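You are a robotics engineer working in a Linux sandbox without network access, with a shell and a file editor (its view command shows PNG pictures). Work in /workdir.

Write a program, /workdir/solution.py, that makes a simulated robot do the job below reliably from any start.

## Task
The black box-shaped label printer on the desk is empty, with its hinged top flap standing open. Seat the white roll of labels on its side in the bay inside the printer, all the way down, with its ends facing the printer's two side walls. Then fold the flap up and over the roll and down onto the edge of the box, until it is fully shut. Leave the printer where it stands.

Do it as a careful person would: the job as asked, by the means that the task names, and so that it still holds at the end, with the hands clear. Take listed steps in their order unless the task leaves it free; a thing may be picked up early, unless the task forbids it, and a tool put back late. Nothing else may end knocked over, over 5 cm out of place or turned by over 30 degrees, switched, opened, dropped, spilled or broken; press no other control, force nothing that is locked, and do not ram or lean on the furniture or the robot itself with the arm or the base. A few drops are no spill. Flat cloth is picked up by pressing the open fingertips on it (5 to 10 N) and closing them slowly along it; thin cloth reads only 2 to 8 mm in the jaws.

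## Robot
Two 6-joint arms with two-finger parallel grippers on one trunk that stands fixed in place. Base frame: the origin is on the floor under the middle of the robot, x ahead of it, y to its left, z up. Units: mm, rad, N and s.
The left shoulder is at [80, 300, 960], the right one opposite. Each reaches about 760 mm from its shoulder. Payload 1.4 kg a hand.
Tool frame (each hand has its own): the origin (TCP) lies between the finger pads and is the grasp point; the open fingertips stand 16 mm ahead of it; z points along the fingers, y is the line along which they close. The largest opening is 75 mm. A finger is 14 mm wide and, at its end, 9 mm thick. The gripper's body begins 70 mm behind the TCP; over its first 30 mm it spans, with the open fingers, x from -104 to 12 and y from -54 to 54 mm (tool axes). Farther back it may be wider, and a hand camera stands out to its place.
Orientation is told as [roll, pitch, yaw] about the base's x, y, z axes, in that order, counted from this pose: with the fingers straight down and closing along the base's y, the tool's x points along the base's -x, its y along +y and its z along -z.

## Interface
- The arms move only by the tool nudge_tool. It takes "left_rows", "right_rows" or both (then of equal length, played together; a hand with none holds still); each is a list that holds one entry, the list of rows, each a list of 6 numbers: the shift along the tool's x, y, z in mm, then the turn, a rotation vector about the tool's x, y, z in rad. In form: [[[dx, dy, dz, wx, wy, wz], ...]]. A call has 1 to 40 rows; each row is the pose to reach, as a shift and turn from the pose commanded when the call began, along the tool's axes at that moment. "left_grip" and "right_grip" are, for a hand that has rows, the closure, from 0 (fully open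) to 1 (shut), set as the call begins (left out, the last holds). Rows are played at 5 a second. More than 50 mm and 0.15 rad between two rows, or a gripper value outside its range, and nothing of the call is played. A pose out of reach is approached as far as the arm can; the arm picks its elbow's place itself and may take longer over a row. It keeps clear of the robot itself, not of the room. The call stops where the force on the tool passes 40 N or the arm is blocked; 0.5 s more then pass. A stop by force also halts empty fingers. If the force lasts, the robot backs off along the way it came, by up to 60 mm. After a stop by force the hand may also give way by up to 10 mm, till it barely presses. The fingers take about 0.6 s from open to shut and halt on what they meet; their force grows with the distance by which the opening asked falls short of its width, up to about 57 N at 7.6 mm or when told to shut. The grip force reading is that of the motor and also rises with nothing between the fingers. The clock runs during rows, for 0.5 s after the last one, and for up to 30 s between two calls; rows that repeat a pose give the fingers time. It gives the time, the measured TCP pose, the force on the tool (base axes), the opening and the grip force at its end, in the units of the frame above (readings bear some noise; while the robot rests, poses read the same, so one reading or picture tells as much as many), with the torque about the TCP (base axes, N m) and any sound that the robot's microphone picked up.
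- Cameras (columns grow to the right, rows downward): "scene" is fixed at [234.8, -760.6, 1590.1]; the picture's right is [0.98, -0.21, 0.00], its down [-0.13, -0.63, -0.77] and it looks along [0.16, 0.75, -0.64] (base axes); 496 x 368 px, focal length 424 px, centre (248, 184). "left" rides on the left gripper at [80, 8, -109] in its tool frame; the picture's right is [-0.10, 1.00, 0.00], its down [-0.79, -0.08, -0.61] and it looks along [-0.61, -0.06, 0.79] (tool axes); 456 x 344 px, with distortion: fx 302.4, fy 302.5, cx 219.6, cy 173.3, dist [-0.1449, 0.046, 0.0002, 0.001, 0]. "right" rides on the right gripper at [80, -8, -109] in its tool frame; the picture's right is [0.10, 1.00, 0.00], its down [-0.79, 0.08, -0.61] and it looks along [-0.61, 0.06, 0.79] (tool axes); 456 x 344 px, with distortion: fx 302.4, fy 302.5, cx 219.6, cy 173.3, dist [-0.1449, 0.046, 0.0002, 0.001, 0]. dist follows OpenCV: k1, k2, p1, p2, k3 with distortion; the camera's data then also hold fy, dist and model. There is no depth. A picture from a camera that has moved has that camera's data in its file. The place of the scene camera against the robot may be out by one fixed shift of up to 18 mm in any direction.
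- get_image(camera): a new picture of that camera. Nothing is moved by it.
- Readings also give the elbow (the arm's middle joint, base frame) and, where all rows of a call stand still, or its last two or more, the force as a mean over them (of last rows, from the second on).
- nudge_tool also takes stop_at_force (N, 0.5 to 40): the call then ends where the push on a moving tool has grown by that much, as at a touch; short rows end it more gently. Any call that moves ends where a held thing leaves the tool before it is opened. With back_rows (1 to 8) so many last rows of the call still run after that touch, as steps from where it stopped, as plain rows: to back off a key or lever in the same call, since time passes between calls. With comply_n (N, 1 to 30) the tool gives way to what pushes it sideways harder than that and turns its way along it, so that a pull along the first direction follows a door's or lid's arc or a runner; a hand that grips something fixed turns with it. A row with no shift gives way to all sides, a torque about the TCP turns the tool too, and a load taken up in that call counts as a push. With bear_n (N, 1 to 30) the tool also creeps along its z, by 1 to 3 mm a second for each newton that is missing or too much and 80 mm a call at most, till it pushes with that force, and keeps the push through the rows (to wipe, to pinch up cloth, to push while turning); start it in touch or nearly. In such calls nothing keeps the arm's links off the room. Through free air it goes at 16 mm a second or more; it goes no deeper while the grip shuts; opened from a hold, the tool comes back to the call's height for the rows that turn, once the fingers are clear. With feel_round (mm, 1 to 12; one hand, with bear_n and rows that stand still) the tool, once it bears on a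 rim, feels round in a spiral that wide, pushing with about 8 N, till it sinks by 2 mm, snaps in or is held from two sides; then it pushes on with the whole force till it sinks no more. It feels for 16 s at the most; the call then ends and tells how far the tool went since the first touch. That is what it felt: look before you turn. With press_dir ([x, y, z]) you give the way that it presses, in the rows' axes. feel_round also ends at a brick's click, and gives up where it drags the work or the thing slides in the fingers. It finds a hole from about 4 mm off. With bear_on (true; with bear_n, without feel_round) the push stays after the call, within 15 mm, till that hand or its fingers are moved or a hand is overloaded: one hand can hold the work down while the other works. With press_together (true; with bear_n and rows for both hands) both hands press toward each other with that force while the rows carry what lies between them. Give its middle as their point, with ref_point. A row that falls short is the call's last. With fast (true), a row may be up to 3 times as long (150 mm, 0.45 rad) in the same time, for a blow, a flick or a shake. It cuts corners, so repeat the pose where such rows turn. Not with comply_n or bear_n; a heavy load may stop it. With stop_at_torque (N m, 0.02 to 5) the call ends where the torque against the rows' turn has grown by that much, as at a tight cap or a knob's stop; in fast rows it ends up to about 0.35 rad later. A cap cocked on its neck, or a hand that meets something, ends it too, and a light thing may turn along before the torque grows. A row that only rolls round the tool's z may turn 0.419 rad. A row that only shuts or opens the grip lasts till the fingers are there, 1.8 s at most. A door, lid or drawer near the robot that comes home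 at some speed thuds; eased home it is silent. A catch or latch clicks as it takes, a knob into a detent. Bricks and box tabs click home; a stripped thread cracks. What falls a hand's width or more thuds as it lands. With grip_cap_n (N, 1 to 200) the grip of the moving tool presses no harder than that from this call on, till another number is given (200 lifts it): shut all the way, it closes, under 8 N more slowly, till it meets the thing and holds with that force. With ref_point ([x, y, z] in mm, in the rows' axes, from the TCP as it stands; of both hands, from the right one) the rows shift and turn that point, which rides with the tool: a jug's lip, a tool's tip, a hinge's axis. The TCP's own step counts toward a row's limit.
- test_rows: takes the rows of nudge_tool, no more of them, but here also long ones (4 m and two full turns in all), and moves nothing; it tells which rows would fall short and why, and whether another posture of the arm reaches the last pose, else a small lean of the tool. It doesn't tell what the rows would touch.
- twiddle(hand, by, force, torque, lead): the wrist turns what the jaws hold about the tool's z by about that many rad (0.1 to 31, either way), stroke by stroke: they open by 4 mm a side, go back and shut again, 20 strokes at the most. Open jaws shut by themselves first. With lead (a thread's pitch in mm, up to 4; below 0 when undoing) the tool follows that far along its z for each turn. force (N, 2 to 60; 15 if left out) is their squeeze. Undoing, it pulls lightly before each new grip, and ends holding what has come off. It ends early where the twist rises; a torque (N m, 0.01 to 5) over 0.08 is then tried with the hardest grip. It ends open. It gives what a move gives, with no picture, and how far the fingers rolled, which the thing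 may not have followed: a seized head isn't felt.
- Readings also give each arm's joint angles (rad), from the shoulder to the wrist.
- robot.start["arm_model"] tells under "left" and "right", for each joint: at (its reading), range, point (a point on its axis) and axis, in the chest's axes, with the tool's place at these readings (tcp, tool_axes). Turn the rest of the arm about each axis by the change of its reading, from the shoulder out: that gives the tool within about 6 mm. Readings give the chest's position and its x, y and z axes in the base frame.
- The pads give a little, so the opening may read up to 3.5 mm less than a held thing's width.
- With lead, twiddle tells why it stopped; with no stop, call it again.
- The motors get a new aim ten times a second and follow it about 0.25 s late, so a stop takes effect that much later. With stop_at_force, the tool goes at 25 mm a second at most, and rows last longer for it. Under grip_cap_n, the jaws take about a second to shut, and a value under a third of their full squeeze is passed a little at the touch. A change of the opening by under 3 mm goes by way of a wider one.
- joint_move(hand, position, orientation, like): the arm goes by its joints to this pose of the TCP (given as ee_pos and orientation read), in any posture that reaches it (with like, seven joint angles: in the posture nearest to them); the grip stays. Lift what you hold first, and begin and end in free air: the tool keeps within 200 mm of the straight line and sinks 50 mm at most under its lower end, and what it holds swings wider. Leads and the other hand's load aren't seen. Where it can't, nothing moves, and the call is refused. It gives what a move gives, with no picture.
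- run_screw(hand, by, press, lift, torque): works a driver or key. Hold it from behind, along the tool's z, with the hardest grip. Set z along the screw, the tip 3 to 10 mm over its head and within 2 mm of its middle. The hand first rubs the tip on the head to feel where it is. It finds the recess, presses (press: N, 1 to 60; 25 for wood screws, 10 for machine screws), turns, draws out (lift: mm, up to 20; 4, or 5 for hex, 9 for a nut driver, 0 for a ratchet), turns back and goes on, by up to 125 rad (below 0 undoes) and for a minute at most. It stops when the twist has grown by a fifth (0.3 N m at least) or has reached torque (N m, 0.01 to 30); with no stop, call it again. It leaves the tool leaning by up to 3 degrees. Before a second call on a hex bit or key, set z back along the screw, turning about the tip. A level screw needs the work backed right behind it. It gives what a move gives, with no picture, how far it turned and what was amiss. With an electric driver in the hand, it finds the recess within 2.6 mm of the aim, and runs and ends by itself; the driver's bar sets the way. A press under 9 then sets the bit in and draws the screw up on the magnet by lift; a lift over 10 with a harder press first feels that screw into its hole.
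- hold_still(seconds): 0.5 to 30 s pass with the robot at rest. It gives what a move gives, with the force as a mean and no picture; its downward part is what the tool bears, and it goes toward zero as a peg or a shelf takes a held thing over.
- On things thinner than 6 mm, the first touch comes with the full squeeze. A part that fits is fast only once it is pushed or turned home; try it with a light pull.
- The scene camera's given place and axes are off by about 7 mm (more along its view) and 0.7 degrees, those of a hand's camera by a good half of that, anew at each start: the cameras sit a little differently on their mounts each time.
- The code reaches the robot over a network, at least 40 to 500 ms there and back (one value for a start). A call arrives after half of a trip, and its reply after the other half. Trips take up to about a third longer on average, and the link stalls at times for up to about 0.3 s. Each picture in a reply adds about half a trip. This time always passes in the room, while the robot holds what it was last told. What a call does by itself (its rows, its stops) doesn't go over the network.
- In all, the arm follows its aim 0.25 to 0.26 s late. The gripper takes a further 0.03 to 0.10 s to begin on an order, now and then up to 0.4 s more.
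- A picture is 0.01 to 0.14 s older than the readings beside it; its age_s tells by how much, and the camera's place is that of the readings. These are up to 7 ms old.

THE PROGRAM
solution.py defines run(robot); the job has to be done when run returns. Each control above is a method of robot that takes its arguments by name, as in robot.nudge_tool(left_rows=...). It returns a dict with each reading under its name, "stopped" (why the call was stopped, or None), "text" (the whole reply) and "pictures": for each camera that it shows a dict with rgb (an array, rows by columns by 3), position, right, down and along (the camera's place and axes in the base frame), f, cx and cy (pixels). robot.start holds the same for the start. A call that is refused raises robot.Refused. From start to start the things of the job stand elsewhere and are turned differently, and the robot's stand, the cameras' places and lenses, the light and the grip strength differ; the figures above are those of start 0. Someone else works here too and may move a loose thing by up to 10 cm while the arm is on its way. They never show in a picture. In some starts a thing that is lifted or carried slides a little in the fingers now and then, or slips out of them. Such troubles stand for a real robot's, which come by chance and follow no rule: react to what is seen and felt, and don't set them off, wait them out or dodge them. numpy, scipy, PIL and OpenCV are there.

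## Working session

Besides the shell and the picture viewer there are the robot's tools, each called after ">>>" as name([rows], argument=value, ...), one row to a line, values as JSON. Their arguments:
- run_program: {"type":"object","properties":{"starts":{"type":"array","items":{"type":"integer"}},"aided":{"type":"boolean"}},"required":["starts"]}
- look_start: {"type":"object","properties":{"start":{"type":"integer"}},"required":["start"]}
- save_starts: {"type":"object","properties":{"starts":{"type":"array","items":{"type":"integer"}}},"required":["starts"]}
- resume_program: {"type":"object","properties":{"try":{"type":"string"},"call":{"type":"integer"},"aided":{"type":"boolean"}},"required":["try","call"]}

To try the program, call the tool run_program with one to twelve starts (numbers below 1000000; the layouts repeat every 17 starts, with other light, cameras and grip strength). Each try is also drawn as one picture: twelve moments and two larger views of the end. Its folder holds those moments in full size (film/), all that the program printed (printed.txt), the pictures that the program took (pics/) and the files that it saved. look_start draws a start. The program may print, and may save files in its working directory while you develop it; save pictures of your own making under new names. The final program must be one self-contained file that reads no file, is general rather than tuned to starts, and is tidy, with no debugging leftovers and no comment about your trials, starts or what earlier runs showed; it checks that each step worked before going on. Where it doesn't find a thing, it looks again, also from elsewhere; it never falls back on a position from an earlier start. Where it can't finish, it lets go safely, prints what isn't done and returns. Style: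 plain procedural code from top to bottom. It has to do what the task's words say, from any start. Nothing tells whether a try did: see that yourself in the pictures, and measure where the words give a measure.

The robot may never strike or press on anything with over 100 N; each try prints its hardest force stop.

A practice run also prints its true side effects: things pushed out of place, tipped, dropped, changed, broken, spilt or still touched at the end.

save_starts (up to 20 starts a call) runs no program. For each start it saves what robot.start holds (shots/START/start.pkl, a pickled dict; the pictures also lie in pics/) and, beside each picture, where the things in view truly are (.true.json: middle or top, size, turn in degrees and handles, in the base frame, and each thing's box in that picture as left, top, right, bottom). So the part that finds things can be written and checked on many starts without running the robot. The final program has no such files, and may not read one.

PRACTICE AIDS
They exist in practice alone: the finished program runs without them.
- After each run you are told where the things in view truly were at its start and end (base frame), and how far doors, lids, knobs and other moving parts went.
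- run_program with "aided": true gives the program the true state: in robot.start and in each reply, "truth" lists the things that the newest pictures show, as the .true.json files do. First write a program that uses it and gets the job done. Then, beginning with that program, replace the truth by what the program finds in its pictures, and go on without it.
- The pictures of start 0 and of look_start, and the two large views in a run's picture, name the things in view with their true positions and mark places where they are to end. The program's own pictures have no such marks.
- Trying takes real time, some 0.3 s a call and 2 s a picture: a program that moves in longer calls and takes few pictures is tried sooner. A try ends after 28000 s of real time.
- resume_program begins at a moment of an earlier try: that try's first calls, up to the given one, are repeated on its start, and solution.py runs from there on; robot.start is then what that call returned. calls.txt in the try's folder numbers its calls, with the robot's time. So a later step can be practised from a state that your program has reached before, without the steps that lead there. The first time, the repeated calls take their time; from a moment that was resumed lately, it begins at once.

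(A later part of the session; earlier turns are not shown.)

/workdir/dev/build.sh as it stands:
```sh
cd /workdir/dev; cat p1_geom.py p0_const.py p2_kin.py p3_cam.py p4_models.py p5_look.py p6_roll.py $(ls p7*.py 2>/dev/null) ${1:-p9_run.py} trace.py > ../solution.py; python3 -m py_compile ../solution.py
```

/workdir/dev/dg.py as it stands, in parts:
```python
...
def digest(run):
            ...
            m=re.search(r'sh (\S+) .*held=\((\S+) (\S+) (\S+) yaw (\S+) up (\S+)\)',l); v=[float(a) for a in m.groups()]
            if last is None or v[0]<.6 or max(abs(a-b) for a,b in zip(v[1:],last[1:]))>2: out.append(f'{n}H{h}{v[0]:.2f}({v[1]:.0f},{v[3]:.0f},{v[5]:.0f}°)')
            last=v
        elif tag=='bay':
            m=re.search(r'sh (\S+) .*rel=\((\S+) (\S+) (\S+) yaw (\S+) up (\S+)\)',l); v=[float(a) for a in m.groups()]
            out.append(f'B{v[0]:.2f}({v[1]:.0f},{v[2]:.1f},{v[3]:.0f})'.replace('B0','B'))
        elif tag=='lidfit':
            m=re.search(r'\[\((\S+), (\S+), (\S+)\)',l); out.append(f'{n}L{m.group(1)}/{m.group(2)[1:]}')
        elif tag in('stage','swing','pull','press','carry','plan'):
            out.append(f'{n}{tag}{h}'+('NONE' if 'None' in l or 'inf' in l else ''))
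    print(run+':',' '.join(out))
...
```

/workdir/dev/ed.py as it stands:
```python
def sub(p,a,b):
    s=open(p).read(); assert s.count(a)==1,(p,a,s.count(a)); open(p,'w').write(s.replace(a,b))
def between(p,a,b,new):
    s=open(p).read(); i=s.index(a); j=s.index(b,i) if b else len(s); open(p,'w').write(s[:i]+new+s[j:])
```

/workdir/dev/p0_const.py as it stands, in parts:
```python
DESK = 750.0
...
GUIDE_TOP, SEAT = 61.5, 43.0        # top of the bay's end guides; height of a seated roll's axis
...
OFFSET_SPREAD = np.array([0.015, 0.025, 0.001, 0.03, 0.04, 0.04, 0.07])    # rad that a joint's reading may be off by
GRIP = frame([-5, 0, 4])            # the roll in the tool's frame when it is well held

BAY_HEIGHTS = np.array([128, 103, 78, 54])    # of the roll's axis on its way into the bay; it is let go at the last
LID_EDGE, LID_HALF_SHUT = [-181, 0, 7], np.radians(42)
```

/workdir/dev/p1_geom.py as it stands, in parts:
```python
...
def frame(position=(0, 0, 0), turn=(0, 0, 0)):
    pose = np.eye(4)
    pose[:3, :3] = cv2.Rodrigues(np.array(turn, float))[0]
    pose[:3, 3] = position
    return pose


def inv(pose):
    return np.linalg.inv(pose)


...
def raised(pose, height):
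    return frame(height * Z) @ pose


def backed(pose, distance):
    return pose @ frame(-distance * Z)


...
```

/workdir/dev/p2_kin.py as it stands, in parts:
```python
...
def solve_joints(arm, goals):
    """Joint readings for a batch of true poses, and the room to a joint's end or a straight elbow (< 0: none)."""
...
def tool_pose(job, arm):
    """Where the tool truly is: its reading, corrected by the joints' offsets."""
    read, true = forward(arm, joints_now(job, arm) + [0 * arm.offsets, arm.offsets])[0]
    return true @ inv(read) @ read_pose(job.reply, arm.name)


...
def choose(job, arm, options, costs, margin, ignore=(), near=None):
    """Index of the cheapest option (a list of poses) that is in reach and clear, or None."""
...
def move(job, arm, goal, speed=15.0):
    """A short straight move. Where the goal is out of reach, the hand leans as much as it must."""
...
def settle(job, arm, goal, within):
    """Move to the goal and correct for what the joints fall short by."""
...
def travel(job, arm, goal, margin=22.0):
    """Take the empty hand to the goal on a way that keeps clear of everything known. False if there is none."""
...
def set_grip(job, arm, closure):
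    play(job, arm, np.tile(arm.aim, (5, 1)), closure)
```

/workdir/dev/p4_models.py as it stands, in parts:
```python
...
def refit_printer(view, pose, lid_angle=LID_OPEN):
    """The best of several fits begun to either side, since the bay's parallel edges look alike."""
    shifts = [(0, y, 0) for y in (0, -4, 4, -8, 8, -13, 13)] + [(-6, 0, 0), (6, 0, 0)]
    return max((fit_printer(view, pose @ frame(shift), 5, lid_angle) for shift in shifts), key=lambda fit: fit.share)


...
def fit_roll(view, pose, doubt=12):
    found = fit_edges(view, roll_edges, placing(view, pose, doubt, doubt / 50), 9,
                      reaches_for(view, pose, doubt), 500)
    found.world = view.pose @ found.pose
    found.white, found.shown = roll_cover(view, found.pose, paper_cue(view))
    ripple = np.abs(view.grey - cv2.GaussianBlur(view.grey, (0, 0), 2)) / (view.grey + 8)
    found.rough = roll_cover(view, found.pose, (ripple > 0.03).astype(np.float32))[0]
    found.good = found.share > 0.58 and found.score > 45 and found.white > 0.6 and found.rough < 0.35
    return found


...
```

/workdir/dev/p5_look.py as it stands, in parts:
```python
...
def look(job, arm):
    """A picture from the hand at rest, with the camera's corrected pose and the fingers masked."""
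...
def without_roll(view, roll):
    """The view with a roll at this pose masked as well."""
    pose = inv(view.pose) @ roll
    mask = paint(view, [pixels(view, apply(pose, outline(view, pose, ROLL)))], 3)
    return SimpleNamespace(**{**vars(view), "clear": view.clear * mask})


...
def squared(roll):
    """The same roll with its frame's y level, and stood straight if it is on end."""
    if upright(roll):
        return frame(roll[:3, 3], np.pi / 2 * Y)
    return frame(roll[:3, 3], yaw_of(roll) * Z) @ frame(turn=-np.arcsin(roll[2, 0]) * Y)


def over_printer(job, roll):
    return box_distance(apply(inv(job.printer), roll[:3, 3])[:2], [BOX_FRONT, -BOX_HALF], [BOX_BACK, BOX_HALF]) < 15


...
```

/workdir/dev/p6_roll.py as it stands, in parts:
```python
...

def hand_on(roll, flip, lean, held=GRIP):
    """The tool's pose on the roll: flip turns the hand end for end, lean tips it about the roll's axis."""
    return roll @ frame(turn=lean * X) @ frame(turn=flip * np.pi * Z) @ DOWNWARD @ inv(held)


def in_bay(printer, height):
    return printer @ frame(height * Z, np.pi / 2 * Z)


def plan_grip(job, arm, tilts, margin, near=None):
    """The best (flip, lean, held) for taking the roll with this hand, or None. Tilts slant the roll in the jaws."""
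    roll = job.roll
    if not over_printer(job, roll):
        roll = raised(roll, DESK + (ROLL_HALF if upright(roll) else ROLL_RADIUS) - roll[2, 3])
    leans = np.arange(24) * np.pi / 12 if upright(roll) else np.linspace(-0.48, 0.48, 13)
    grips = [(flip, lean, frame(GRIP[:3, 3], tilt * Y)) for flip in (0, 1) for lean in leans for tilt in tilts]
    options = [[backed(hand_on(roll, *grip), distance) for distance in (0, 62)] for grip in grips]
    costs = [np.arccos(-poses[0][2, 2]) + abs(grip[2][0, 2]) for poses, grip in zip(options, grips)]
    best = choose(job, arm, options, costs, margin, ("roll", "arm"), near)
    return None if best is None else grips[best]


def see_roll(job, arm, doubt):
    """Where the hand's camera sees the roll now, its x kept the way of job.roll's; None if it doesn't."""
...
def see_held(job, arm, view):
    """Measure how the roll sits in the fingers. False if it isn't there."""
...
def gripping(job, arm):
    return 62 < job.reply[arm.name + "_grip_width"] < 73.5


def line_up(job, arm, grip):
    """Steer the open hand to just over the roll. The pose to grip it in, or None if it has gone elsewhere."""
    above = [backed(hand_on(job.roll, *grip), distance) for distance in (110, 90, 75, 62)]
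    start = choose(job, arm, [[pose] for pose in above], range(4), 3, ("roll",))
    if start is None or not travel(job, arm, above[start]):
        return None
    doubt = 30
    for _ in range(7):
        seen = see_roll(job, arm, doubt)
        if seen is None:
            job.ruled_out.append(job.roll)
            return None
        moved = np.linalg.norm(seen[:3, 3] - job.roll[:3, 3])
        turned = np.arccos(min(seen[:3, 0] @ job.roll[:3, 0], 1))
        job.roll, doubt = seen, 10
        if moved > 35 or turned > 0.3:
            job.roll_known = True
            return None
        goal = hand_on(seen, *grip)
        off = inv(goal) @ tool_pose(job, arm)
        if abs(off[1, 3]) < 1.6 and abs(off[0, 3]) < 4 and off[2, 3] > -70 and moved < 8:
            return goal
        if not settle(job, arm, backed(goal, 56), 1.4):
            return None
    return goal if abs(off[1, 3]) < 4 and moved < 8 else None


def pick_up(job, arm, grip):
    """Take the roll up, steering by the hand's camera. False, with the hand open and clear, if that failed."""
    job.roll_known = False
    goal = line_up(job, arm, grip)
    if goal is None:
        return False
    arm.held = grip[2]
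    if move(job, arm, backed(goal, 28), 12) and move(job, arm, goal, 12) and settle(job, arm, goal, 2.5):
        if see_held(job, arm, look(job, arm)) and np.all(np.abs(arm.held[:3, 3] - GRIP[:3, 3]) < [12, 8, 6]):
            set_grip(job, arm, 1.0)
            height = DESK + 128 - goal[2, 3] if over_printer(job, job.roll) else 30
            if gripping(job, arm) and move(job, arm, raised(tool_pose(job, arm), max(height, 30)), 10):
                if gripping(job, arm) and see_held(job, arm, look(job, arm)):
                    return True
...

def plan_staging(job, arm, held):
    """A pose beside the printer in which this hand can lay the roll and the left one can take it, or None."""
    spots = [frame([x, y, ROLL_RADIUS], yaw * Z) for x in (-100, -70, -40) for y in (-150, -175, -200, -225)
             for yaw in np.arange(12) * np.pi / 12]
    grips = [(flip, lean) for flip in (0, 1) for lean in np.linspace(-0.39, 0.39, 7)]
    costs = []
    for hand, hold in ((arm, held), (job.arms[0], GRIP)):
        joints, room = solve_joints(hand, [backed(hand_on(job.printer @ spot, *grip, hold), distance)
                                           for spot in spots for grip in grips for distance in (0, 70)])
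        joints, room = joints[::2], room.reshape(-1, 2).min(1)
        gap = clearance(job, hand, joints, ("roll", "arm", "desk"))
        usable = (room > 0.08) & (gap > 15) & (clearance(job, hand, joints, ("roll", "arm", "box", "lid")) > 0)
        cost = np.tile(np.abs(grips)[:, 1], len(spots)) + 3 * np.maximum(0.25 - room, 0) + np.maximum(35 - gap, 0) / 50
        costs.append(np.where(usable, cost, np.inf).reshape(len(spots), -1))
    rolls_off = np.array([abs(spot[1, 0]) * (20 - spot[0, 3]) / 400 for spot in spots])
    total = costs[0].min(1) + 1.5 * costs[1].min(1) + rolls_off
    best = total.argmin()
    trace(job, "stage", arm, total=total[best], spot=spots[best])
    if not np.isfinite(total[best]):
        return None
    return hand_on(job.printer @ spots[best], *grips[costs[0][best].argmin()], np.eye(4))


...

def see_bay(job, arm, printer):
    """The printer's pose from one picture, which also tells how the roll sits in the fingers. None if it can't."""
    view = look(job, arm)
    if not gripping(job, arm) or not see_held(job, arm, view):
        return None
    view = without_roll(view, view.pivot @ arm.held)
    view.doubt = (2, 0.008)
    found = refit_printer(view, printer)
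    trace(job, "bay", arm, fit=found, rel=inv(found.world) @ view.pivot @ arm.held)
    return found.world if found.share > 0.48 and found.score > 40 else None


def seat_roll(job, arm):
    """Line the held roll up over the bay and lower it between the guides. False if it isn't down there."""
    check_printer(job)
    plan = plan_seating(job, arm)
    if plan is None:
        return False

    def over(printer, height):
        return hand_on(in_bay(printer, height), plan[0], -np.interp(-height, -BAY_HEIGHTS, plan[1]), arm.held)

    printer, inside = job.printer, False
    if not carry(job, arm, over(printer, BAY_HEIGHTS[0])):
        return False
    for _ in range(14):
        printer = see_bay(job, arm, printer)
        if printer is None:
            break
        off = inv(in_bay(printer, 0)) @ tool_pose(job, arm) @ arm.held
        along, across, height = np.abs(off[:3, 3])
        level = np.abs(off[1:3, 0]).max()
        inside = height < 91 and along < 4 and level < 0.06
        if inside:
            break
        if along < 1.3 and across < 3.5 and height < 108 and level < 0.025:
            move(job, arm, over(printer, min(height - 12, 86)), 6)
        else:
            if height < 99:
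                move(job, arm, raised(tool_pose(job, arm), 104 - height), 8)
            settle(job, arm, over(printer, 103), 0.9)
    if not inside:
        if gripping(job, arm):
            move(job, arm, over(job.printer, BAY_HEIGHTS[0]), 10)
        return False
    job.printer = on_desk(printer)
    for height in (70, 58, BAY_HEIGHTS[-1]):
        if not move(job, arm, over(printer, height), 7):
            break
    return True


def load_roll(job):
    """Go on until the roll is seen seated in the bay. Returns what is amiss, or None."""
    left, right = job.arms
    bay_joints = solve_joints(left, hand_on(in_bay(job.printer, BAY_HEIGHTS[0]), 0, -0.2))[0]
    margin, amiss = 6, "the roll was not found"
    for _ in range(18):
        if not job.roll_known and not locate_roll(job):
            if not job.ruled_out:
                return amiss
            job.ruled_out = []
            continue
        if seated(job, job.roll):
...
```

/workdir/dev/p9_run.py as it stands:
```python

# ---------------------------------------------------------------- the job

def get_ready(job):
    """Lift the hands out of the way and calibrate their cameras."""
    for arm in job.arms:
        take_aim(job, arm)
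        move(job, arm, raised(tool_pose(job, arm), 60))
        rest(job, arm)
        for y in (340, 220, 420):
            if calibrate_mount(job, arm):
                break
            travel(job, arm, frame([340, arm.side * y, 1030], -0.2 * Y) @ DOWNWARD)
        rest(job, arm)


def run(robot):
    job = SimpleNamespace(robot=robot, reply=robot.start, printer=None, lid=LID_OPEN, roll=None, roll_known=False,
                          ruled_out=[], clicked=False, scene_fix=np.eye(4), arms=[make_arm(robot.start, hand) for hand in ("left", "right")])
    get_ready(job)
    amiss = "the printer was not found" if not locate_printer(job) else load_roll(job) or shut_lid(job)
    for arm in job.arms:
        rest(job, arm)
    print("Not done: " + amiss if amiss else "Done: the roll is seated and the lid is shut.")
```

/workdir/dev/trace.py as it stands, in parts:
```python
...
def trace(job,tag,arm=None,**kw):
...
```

```bash
cd /workdir/dev; python3 - <<'E'
from ed import *
sub('p0_const.py','GRIP = frame([-5, 0, 4])            # the roll in the tool\'s frame when it is well held\n','')
sub('p0_const.py','BAY_HEIGHTS = np.array([128, 103, 78, 54])    # of the roll\'s axis on its way into the bay; it is let go at the last','BAY_HEIGHTS = np.array([128, 103, 78, 58])    # of the roll\'s axis on its way into the bay')
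sub('p6_roll.py','''def hand_on(roll, flip, lean, held=GRIP):''','''def hold(lean, tilt):
    """The roll in the tool's frame: deep in the fingers, less so where the desk or the palm would be in the way."""
    return frame([-5, 0, np.interp(max(abs(lean), 0.6 * abs(tilt)), [0.2, 0.48], [-2, 4])], tilt * Y)


def hand_on(roll, flip, lean, held):''')
sub('p6_roll.py','grips = [(flip, lean, frame(GRIP[:3, 3], tilt * Y)) for','grips = [(flip, lean, hold(lean, tilt)) for')
sub('p6_roll.py','for distance in (0, 62)] for grip in grips]','for distance in (0, 66)] for grip in grips]')
sub('p6_roll.py','''    for hand, hold in ((arm, held), (job.arms[0], GRIP)):
        joints, room = solve_joints(hand, [backed(hand_on(job.printer @ spot, *grip, hold), distance)''','''    for hand, holding in ((arm, held), (job.arms[0], hold(0.3, 0))):
        joints, room = solve_joints(hand, [backed(hand_on(job.printer @ spot, *grip, holding), distance)''')
sub('p6_roll.py','hand_on(in_bay(job.printer, BAY_HEIGHTS[0]), 0, -0.2))[0]','hand_on(in_bay(job.printer, BAY_HEIGHTS[0]), 0, -0.2, hold(0, 0)))[0]')
between('p6_roll.py','def line_up(','def plan_staging(','''def line_up(job, arm, grip):
    """Steer the open hand to just over the roll. The pose to grip it in, or None if it has gone elsewhere."""
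    above = [backed(hand_on(job.roll, *grip), distance) for distance in (115, 95, 80, 66)]
    start = choose(job, arm, [[pose] for pose in above], range(4), 3, ("roll",))
    if start is None or not travel(job, arm, above[start]):
        return None
    for attempt in range(7):
        seen = see_roll(job, arm, 10 if attempt else 30)
        if seen is None:
            if attempt == 0:
                job.ruled_out.append(job.roll)
            return None
        moved = np.linalg.norm(seen[:3, 3] - job.roll[:3, 3])
        turned = np.arccos(min(seen[:3, 0] @ job.roll[:3, 0], 1))
        job.roll = seen
        if moved > 35 or turned > 0.3:
            job.roll_known = True
            return None
        goal = hand_on(seen, *grip)
        off = inv(goal) @ tool_pose(job, arm)
        if abs(off[1, 3]) < 1.8 + 0.4 * attempt and abs(off[0, 3]) < 6 and off[2, 3] > -75 and moved < 8:
            return goal
        if not settle(job, arm, backed(goal, 60), 1.6):
            return None
    return None


def held_well(job, arm):
    return see_held(job, arm, look(job, arm)) and np.all(np.abs(arm.held[:3, 3] - [-5, 0, 0]) < [22, 8, 10])


def pick_up(job, arm, grip):
    """Take the roll up, steering by the hand's camera. False, with the hand open and clear, if that failed."""
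    job.roll_known = False
    goal = line_up(job, arm, grip)
    if goal is None:
        return False
    arm.held = grip[2]
    if (move(job, arm, backed(goal, 30), 12) and move(job, arm, goal, 12) and settle(job, arm, goal, 3)
            and held_well(job, arm)):
        set_grip(job, arm, 1.0)
        height = DESK + 140 - goal[2, 3] if over_printer(job, job.roll) else 0
        if gripping(job, arm) and move(job, arm, raised(tool_pose(job, arm), max(height, 32)), 10):
            if gripping(job, arm) and held_well(job, arm):
                return True
            if gripping(job, arm):
                move(job, arm, raised(goal, max(arm.held[2, 3] - grip[2][2, 3], 0)), 8)
    let_go(job, arm)
    return False


def let_go(job, arm, distance=70):
    """Open the fingers and draw them back along their length."""
    job.roll, job.roll_known = squared(tool_pose(job, arm) @ arm.held), False
    arm.held = None
    if job.reply[arm.name + "_grip_width"] > 10:
        set_grip(job, arm, 0.0)
    start = tool_pose(job, arm)
    for part in (0.4, 1):
        move(job, arm, backed(start, part * distance), 12)
    if job.reply[arm.name + "_grip_width"] < 73:
        set_grip(job, arm, 0.0)


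''')
between('p6_roll.py','def see_bay(','def seat_roll(','''def see_bay(job, arm, printer):
    """Measure in one picture how the roll sits in the fingers and where the printer is, which is returned."""
    view = look(job, arm)
    see_held(job, arm, view)
    view = without_roll(view, view.pivot @ arm.held)
    view.doubt = (2, 0.008)
    found = refit_printer(view, printer)
    trace(job, "bay", arm, fit=found, rel=inv(found.world) @ view.pivot @ arm.held)
    return found.world if found.share > 0.42 and found.score > 35 else printer


''')
sub('p6_roll.py','''        printer = see_bay(job, arm, printer)
        if printer is None:
            break
''','''        if not gripping(job, arm):
            return False
        printer = see_bay(job, arm, printer)
''')
sub('p6_roll.py','''    for height in (70, 58, BAY_HEIGHTS[-1]):
        if not move(job, arm, over(printer, height), 7):''','''    lowest = max(BAY_HEIGHTS[-1] - arm.held[2, 3], SEAT + 3)
    for height in (lowest + 15, lowest + 4, lowest):
        if not move(job, arm, over(printer, height), 7):''')
sub('p4_models.py','''    found.good = found.share > 0.58 and found.score > 45 and found.white > 0.6 and found.rough < 0.35
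''','''    enough_white = 0.3 if found.share > 0.72 and found.score > 70 else 0.6
    found.good = found.share > 0.58 and found.score > 45 and found.white > enough_white and found.rough < 0.35
''')
E
cat > t3_run.py <<'E'

_carry=carry; _ST={}
def carry(job,arm,goal):
    if arm.name=='left' and not _ST:
        _ST['done']=1
        rng=np.random.default_rng(int(abs(job.printer[0,3])*1e4)%100000)
        v=-rng.uniform(8,95); u=rng.uniform(-30,5)+0.2*v; yaw=rng.normal()*0.004*v
        g=job.printer@frame([u,v,0],yaw*Z)@inv(job.printer)@goal
        trace(job,'sabotage',arm,u=u,v=v,yaw=yaw)
        _carry(job,arm,g); set_grip(job,arm,0.0); set_grip(job,arm,0.0)
        return False
    return _carry(job,arm,goal)
_shut=shut_lid
def shut_lid(job): return None
E
cat p9_run.py t3_run.py > /tmp/t3.py; sh build.sh /tmp/t3.py; sed -i "s/elif tag in('stage',/elif tag=='sabotage': out.append(l.split(None,2)[2].strip())\n        elif tag in('stage',/" dg.py
```

```text
(no output)
```

>>> run_program(starts=[19,22,24,25,27,30], aided=true)

```text
start 19: the program ran to its end; ended at 352 s after 153 calls; force stops 0; side effects: none; picture: runs/014_start19/film.png
truly, at the start (base frame, mm): label roll middle [423.0, -141.0, 785.0], turned -161.0 degrees; label printer roll bay top [535.0, 180.0, 758.0], turned -90.0 degrees; label printer lid middle [643.0, 180.0, 906.0], turned to 100.0 degrees (shut 0.0, open 100.0); label feed button middle [418.0, 152.0, 790.0], slid to -0.0 (shut 0.0, open 2.0); label printer middle [508.0, 180.0, 787.0], turned -90.0 degrees; right desk drawer middle [500.0, -354.0, 654.0], slid to 0.0 (shut 0.0, open 320.0); middle desk drawer middle [500.0, 275.0, 654.0], slid to 0.0 (shut 0.0, open 320.0); rubber stamp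 middle [650.0, -500.0, 789.0], turned -55.0 degrees; whiteboard eraser middle [710.0, 225.0, 764.0], turned -66.0 degrees; notebook middle [720.0, -360.0, 756.0], turned -99.0 degrees; label printer cord middle [682.0, 129.0, 760.0]; mouse middle [760.0, 340.0, 766.0], turned -90.0 degrees; stapler arm middle [766.0, -161.0, 791.0], turned to -0.0 degrees (shut 0.0, open 9.0); stapler middle [765.0, -160.0, 766.0], turned -62.0 degrees; ink pad middle [675.0, -600.0, 758.0], turned -90.0 degrees; mug middle [720.0, 30.0, 797.0], turned -120.0 degrees
truly, at the end (base frame, mm): label roll middle [539.0, 178.0, 793.0], turned -90.0 degrees; label printer roll bay top [535.0, 180.0, 758.0], turned -90.0 degrees; label printer lid middle [643.0, 180.0, 906.0], turned to 100.0 degrees (shut 0.0, open 100.0); label printer middle [508.0, 180.0, 787.0], turned -90.0 degrees; right desk drawer middle [500.0, -354.0, 654.0], slid to 0.0 (shut 0.0, open 320.0); middle desk drawer middle [500.0, 275.0, 654.0], slid to 0.0 (shut 0.0, open 320.0)
truly, parts that move: label printer lid turns from 0 (shut) to 100 (open) degrees: 100 at the start, 100 to 100 on the way, 100 at the end; label feed button slides from 0 (shut) to 2 (open) mm: -0 at the start, -0 to -0 on the way, -0 at the end; right desk drawer slides from 0 (shut) to 320 (open) mm: 0 at the start, 0 to 0 on the way, 0 at the end; middle desk drawer slides from 0 (shut) to 320 (open) mm: 0 at the start, 0 to 0 on the way, 0 at the end; stapler arm turns from 0 (shut) to 9 (open) degrees: -0 at the start, -0 to -0 on the way, -0 at the end; right mouse button slides from 0 (shut) to 1 (open) mm: -0 at the start, -0 to -0 on the way, -0 at the end; number pad plus key slides from 0 (shut) to 2 (open) mm: -0 at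 the start, -0 to -0 on the way, -0 at the end; number pad clear key slides from 0 (shut) to 2 (open) mm: -0 at the start, -0 to -0 on the way, -0 at the end
Done: the roll is seated and the lid is shut.

start 22: the program ran to its end; ended at 896 s after 294 calls; force stops 0; side effects: none; picture: runs/014_start22/film.png
truly, at the start (base frame, mm): label roll middle [450.0, -151.0, 785.0], turned -17.0 degrees; label printer roll bay top [485.0, 180.0, 758.0], turned -90.0 degrees; label printer lid middle [593.0, 180.0, 906.0], turned to 100.0 degrees (shut 0.0, open 100.0); label printer middle [458.0, 180.0, 787.0], turned -90.0 degrees; label feed button middle [368.0, 152.0, 790.0], slid to -0.0 (shut 0.0, open 2.0); whiteboard eraser middle [660.0, 225.0, 764.0], turned -66.0 degrees; notebook middle [670.0, -360.0, 756.0], turned -99.0 degrees; mouse middle [710.0, 340.0, 766.0], turned -90.0 degrees; stapler arm middle [716.0, -161.0, 791.0], turned to -0.0 degrees (shut 0.0, open 9.0); stapler middle [715.0, -160.0, 766.0], turned -62.0 degrees; ink pad middle [625.0, -600.0, 758.0], turned -90.0 degrees; mug middle [670.0, 30.0, 797.0], turned -120.0 degrees; down arrow key middle [674.0, 576.0, 761.0], slid to -0.0 (shut 0.0, open 2.0); slash key middle [694.0, 581.0, 761.0], slid to -0.0 (shut 0.0, open 2.0); dot key middle [694.0, 600.0, 761.0], slid to -0.0 (shut 0.0, open 2.0)
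truly, at the end (base frame, mm): label roll middle [465.0, 21.0, 800.0], turned 172.0 degrees; label printer roll bay top [485.0, 180.0, 758.0], turned -90.0 degrees; label printer lid middle [593.0, 180.0, 906.0], turned to 100.0 degrees (shut 0.0, open 100.0); label feed button middle [368.0, 152.0, 790.0], slid to -0.0 (shut 0.0, open 2.0); label printer middle [458.0, 180.0, 787.0], turned -90.0 degrees; right desk drawer middle [450.0, -354.0, 654.0], slid to 0.0 (shut 0.0, open 320.0); middle desk drawer middle [450.0, 275.0, 654.0], slid to 0.0 (shut 0.0, open 320.0)
truly, parts that move: label printer lid turns from 0 (shut) to 100 (open) degrees: 100 at the start, 100 to 100 on the way, 100 at the end; label feed button slides from 0 (shut) to 2 (open) mm: -0 at the start, -0 to -0 on the way, -0 at the end; stapler arm turns from 0 (shut) to 9 (open) degrees: -0 at the start, -0 to -0 on the way, -0 at the end; down arrow key slides from 0 (shut) to 2 (open) mm: -0 at the start, -0 to -0 on the way, -0 at the end; slash key slides from 0 (shut) to 2 (open) mm: -0 at the start, -0 to -0 on the way, -0 at the end; dot key slides from 0 (shut) to 2 (open) mm: -0 at the start, -0 to -0 on the way, -0 at the end; middle desk drawer slides from 0 (shut) to 320 (open) mm: 0 at the start, 0 to 0 on the way, 0 at the end; right desk drawer slides from 0 (shut) to 320 (open) mm: 0 at the start, 0 to 0 on the way, 0 at the end
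Not done: the roll could not be seated

start 24: the program ran to its end; ended at 200 s after 89 calls; force stops 0; side effects: none; picture: runs/014_start24/film.png
truly, at the start (base frame, mm): label roll middle [437.0, -133.0, 785.0], turned -127.0 degrees; label printer lid middle [643.0, 130.0, 906.0], turned to 100.0 degrees (shut 0.0, open 100.0); label printer middle [508.0, 130.0, 787.0], turned -90.0 degrees; label feed button middle [418.0, 102.0, 790.0], slid to -0.0 (shut 0.0, open 2.0); middle desk drawer middle [500.0, 225.0, 654.0], slid to 0.0 (shut 0.0, open 320.0); right desk drawer middle [500.0, -404.0, 654.0], slid to 0.0 (shut 0.0, open 320.0); whiteboard eraser middle [710.0, 175.0, 764.0], turned -66.0 degrees; notebook middle [720.0, -410.0, 756.0], turned -99.0 degrees; rubber stamp middle [650.0, -550.0, 789.0], turned -55.0 degrees; mouse middle [760.0, 290.0, 766.0], turned -90.0 degrees; label printer cord middle [682.0, 79.0, 760.0]; stapler arm middle [766.0, -211.0, 791.0], turned to -0.0 degrees (shut 0.0, open 9.0); stapler middle [765.0, -210.0, 766.0], turned -62.0 degrees; right mouse button middle [790.0, 277.0, 767.0], slid to -0.0 (shut 0.0, open 1.0)
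truly, at the end (base frame, mm): label roll middle [539.0, 128.0, 793.0], turned 90.0 degrees; label printer lid middle [643.0, 130.0, 906.0], turned to 100.0 degrees (shut 0.0, open 100.0); label feed button middle [418.0, 102.0, 790.0], slid to -0.0 (shut 0.0, open 2.0); label printer middle [508.0, 130.0, 787.0], turned -90.0 degrees; right desk drawer middle [500.0, -404.0, 654.0], slid to 0.0 (shut 0.0, open 320.0); middle desk drawer middle [500.0, 225.0, 654.0], slid to 0.0 (shut 0.0, open 320.0)
truly, parts that move: label printer lid turns from 0 (shut) to 100 (open) degrees: 100 at the start, 100 to 100 on the way, 100 at the end; label feed button slides from 0 (shut) to 2 (open) mm: -0 at the start, -0 to -0 on the way, -0 at the end; middle desk drawer slides from 0 (shut) to 320 (open) mm: 0 at the start, 0 to 0 on the way, 0 at the end; right desk drawer slides from 0 (shut) to 320 (open) mm: 0 at the start, 0 to 0 on the way, 0 at the end; stapler arm turns from 0 (shut) to 9 (open) degrees: -0 at the start, -0 to -0 on the way, -0 at the end; right mouse button slides from 0 (shut) to 1 (open) mm: -0 at the start, -0 to -0 on the way, -0 at the end; number pad clear key slides from 0 (shut) to 2 (open) mm: -0 at the start, -0 to -0 on the way, -0 at the end; left mouse button slides from 0 (shut) to 1 (open) mm: -0 at the start, -0 to -0 on the way, -0 at the end
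Done: the roll is seated and the lid is shut.

start 25: the program ran to its end; ended at 206 s after 94 calls; force stops 0; side effects: none; picture: runs/014_start25/film.png
truly, at the start (base frame, mm): label roll middle [492.0, -188.0, 785.0], turned 88.0 degrees; label printer roll bay top [535.0, 130.0, 758.0], turned -90.0 degrees; label printer lid middle [643.0, 130.0, 906.0], turned to 100.0 degrees (shut 0.0, open 100.0); label printer middle [508.0, 130.0, 787.0], turned -90.0 degrees; label feed button middle [418.0, 102.0, 790.0], slid to -0.0 (shut 0.0, open 2.0); middle desk drawer middle [500.0, 225.0, 654.0], slid to 0.0 (shut 0.0, open 320.0); whiteboard eraser middle [710.0, 175.0, 764.0], turned -66.0 degrees; notebook middle [720.0, -410.0, 756.0], turned -99.0 degrees; mouse middle [760.0, 290.0, 766.0], turned -90.0 degrees; number pad clear key middle [724.0, 441.0, 761.0], slid to -0.0 (shut 0.0, open 2.0); label printer cord middle [682.0, 79.0, 760.0]; number pad plus key middle [744.0, 412.0, 761.0], slid to -0.0 (shut 0.0, open 2.0); stapler arm middle [766.0, -211.0, 791.0], turned to -0.0 degrees (shut 0.0, open 9.0); number pad dot key middle [744.0, 431.0, 761.0], slid to -0.0 (shut 0.0, open 2.0); number pad zero key middle [744.0, 460.0, 761.0], slid to -0.0 (shut 0.0, open 2.0); stapler middle [765.0, -210.0, 766.0], turned -62.0 degrees
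truly, at the end (base frame, mm): label roll middle [539.0, 128.0, 793.0], turned 90.0 degrees; label printer lid middle [643.0, 130.0, 906.0], turned to 100.0 degrees (shut 0.0, open 100.0); label feed button middle [418.0, 102.0, 790.0], slid to -0.0 (shut 0.0, open 2.0); label printer middle [508.0, 130.0, 787.0], turned -90.0 degrees; right desk drawer middle [500.0, -404.0, 654.0], slid to 0.0 (shut 0.0, open 320.0); middle desk drawer middle [500.0, 225.0, 654.0], slid to 0.0 (shut 0.0, open 320.0)
truly, parts that move: label printer lid turns from 0 (shut) to 100 (open) degrees: 100 at the start, 100 to 100 on the way, 100 at the end; label feed button slides from 0 (shut) to 2 (open) mm: -0 at the start, -0 to -0 on the way, -0 at the end; middle desk drawer slides from 0 (shut) to 320 (open) mm: 0 at the start, 0 to 0 on the way, 0 at the end; number pad clear key slides from 0 (shut) to 2 (open) mm: -0 at the start, -0 to -0 on the way, -0 at the end; number pad plus key slides from 0 (shut) to 2 (open) mm: -0 at the start, -0 to -0 on the way, -0 at the end; stapler arm turns from 0 (shut) to 9 (open) degrees: -0 at the start, -0 to -0 on the way, -0 at the end; number pad dot key slides from 0 (shut) to 2 (open) mm: -0 at the start, -0 to -0 on the way, -0 at the end; number pad zero key slides from 0 (shut) to 2 (open) mm: -0 at the start, -0 to -0 on the way, -0 at the end
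Done: the roll is seated and the lid is shut.

start 27: the program ran to its end; ended at 260 s after 101 calls; force stops 0; side effects: none; picture: runs/014_start27/film.png
truly, at the start (base frame, mm): label roll middle [421.0, -234.0, 785.0], turned -157.0 degrees; label printer roll bay top [535.0, 80.0, 758.0], turned -90.0 degrees; label printer lid middle [643.0, 80.0, 906.0], turned to 100.0 degrees (shut 0.0, open 100.0); label printer middle [508.0, 80.0, 787.0], turned -90.0 degrees; middle desk drawer middle [500.0, 175.0, 654.0], slid to 0.0 (shut 0.0, open 320.0); right desk drawer middle [500.0, -454.0, 654.0], slid to 0.0 (shut 0.0, open 320.0); mouse middle [760.0, 240.0, 766.0], turned -90.0 degrees; whiteboard eraser middle [710.0, 125.0, 764.0], turned -66.0 degrees; notebook middle [720.0, -460.0, 756.0], turned -99.0 degrees; stapler arm middle [766.0, -261.0, 791.0], turned to -0.0 degrees (shut 0.0, open 9.0); stapler middle [765.0, -260.0, 766.0], turned -62.0 degrees; rubber stamp middle [650.0, -600.0, 789.0], turned -55.0 degrees; label printer cord middle [682.0, 29.0, 760.0]; mug middle [720.0, -70.0, 797.0], turned -120.0 degrees
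truly, at the end (base frame, mm): label roll middle [534.0, 79.0, 793.0], turned -90.0 degrees; label printer lid middle [643.0, 80.0, 906.0], turned to 100.0 degrees (shut 0.0, open 100.0); label feed button middle [418.0, 52.0, 790.0], slid to -0.0 (shut 0.0, open 2.0); label printer middle [508.0, 80.0, 787.0], turned -90.0 degrees; right desk drawer middle [500.0, -454.0, 654.0], slid to 0.0 (shut 0.0, open 320.0); middle desk drawer middle [500.0, 175.0, 654.0], slid to 0.0 (shut 0.0, open 320.0)
truly, parts that move: label printer lid turns from 0 (shut) to 100 (open) degrees: 100 at the start, 100 to 100 on the way, 100 at the end; middle desk drawer slides from 0 (shut) to 320 (open) mm: 0 at the start, 0 to 0 on the way, 0 at the end; right desk drawer slides from 0 (shut) to 320 (open) mm: 0 at the start, 0 to 0 on the way, 0 at the end; stapler arm turns from 0 (shut) to 9 (open) degrees: -0 at the start, -0 to -0 on the way, -0 at the end; label feed button slides from 0 (shut) to 2 (open) mm: -0 at the start, -0 to -0 on the way, -0 at the end; left mouse button slides from 0 (shut) to 1 (open) mm: -0 at the start, -0 to -0 on the way, -0 at the end; number pad plus key slides from 0 (shut) to 2 (open) mm: -0 at the start, -0 to -0 on the way, -0 at the end; number pad clear key slides from 0 (shut) to 2 (open) mm: -0 at the start, -0 to -0 on the way, -0 at the end
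Done: the roll is seated and the lid is shut.

start 30: the program ran to its end; ended at 351 s after 158 calls; force stops 0; side effects: none; picture: runs/014_start30/film.png
truly, at the start (base frame, mm): label roll middle [446.0, -205.0, 785.0], turned 28.0 degrees; label printer roll bay top [485.0, 130.0, 758.0], turned -90.0 degrees; label printer lid middle [593.0, 130.0, 906.0], turned to 100.0 degrees (shut 0.0, open 100.0); label printer middle [458.0, 130.0, 787.0], turned -90.0 degrees; label feed button middle [368.0, 102.0, 790.0], slid to -0.0 (shut 0.0, open 2.0); whiteboard eraser middle [660.0, 175.0, 764.0], turned -66.0 degrees; notebook middle [670.0, -410.0, 756.0], turned -99.0 degrees; mouse middle [710.0, 290.0, 766.0], turned -90.0 degrees; number pad clear key middle [674.0, 441.0, 761.0], slid to -0.0 (shut 0.0, open 2.0); rubber stamp middle [600.0, -550.0, 789.0], turned -55.0 degrees; stapler arm middle [716.0, -211.0, 791.0], turned to -0.0 degrees (shut 0.0, open 9.0); label printer cord middle [632.0, 79.0, 760.0]; stapler middle [715.0, -210.0, 766.0], turned -62.0 degrees; left mouse button middle [740.0, 303.0, 767.0], slid to -0.0 (shut 0.0, open 1.0); right mouse button middle [740.0, 277.0, 767.0], slid to -0.0 (shut 0.0, open 1.0); mug middle [670.0, -20.0, 797.0], turned -120.0 degrees
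truly, at the end (base frame, mm): label roll middle [484.0, 147.0, 808.0], turned 104.0 degrees; label printer lid middle [593.0, 130.0, 906.0], turned to 100.0 degrees (shut 0.0, open 100.0); label printer middle [458.0, 130.0, 787.0], turned -90.0 degrees; middle desk drawer middle [450.0, 225.0, 654.0], slid to 0.0 (shut 0.0, open 320.0); right desk drawer middle [450.0, -404.0, 654.0], slid to 0.0 (shut 0.0, open 320.0)
truly, parts that move: label printer lid turns from 0 (shut) to 100 (open) degrees: 100 at the start, 100 to 100 on the way, 100 at the end; label feed button slides from 0 (shut) to 2 (open) mm: -0 at the start, -0 to -0 on the way, -0 at the end; number pad clear key slides from 0 (shut) to 2 (open) mm: -0 at the start, -0 to -0 on the way, -0 at the end; stapler arm turns from 0 (shut) to 9 (open) degrees: -0 at the start, -0 to -0 on the way, -0 at the end; left mouse button slides from 0 (shut) to 1 (open) mm: -0 at the start, -0 to -0 on the way, -0 at the end; right mouse button slides from 0 (shut) to 1 (open) mm: -0 at the start, -0 to -0 on the way, -0 at the end; middle desk drawer slides from 0 (shut) to 320 (open) mm: 0 at the start, 0 to 0 on the way, 0 at the end; right desk drawer slides from 0 (shut) to 320 (open) mm: 0 at the start, 0 to 0 on the way, 0 at the end
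Not done: the roll lies where no hand can take it
```

```bash
cd /workdir/dev; cat build.sh; wc -l p*.py trace.py
```

```text
cd /workdir/dev; cat p1_geom.py p0_const.py p2_kin.py p3_cam.py p4_models.py p5_look.py p6_roll.py $(ls p7*.py 2>/dev/null) ${1:-p9_run.py} trace.py > ../solution.py; python3 -m py_compile ../solution.py
   31 p0_const.py
   58 p1_geom.py
  288 p2_kin.py
  129 p3_cam.py
  252 p4_models.py
  217 p5_look.py
  268 p6_roll.py
  115 p7_lid.py
   25 p9_run.py
   20 plan_test.py
   43 trace.py
 1446 total
```

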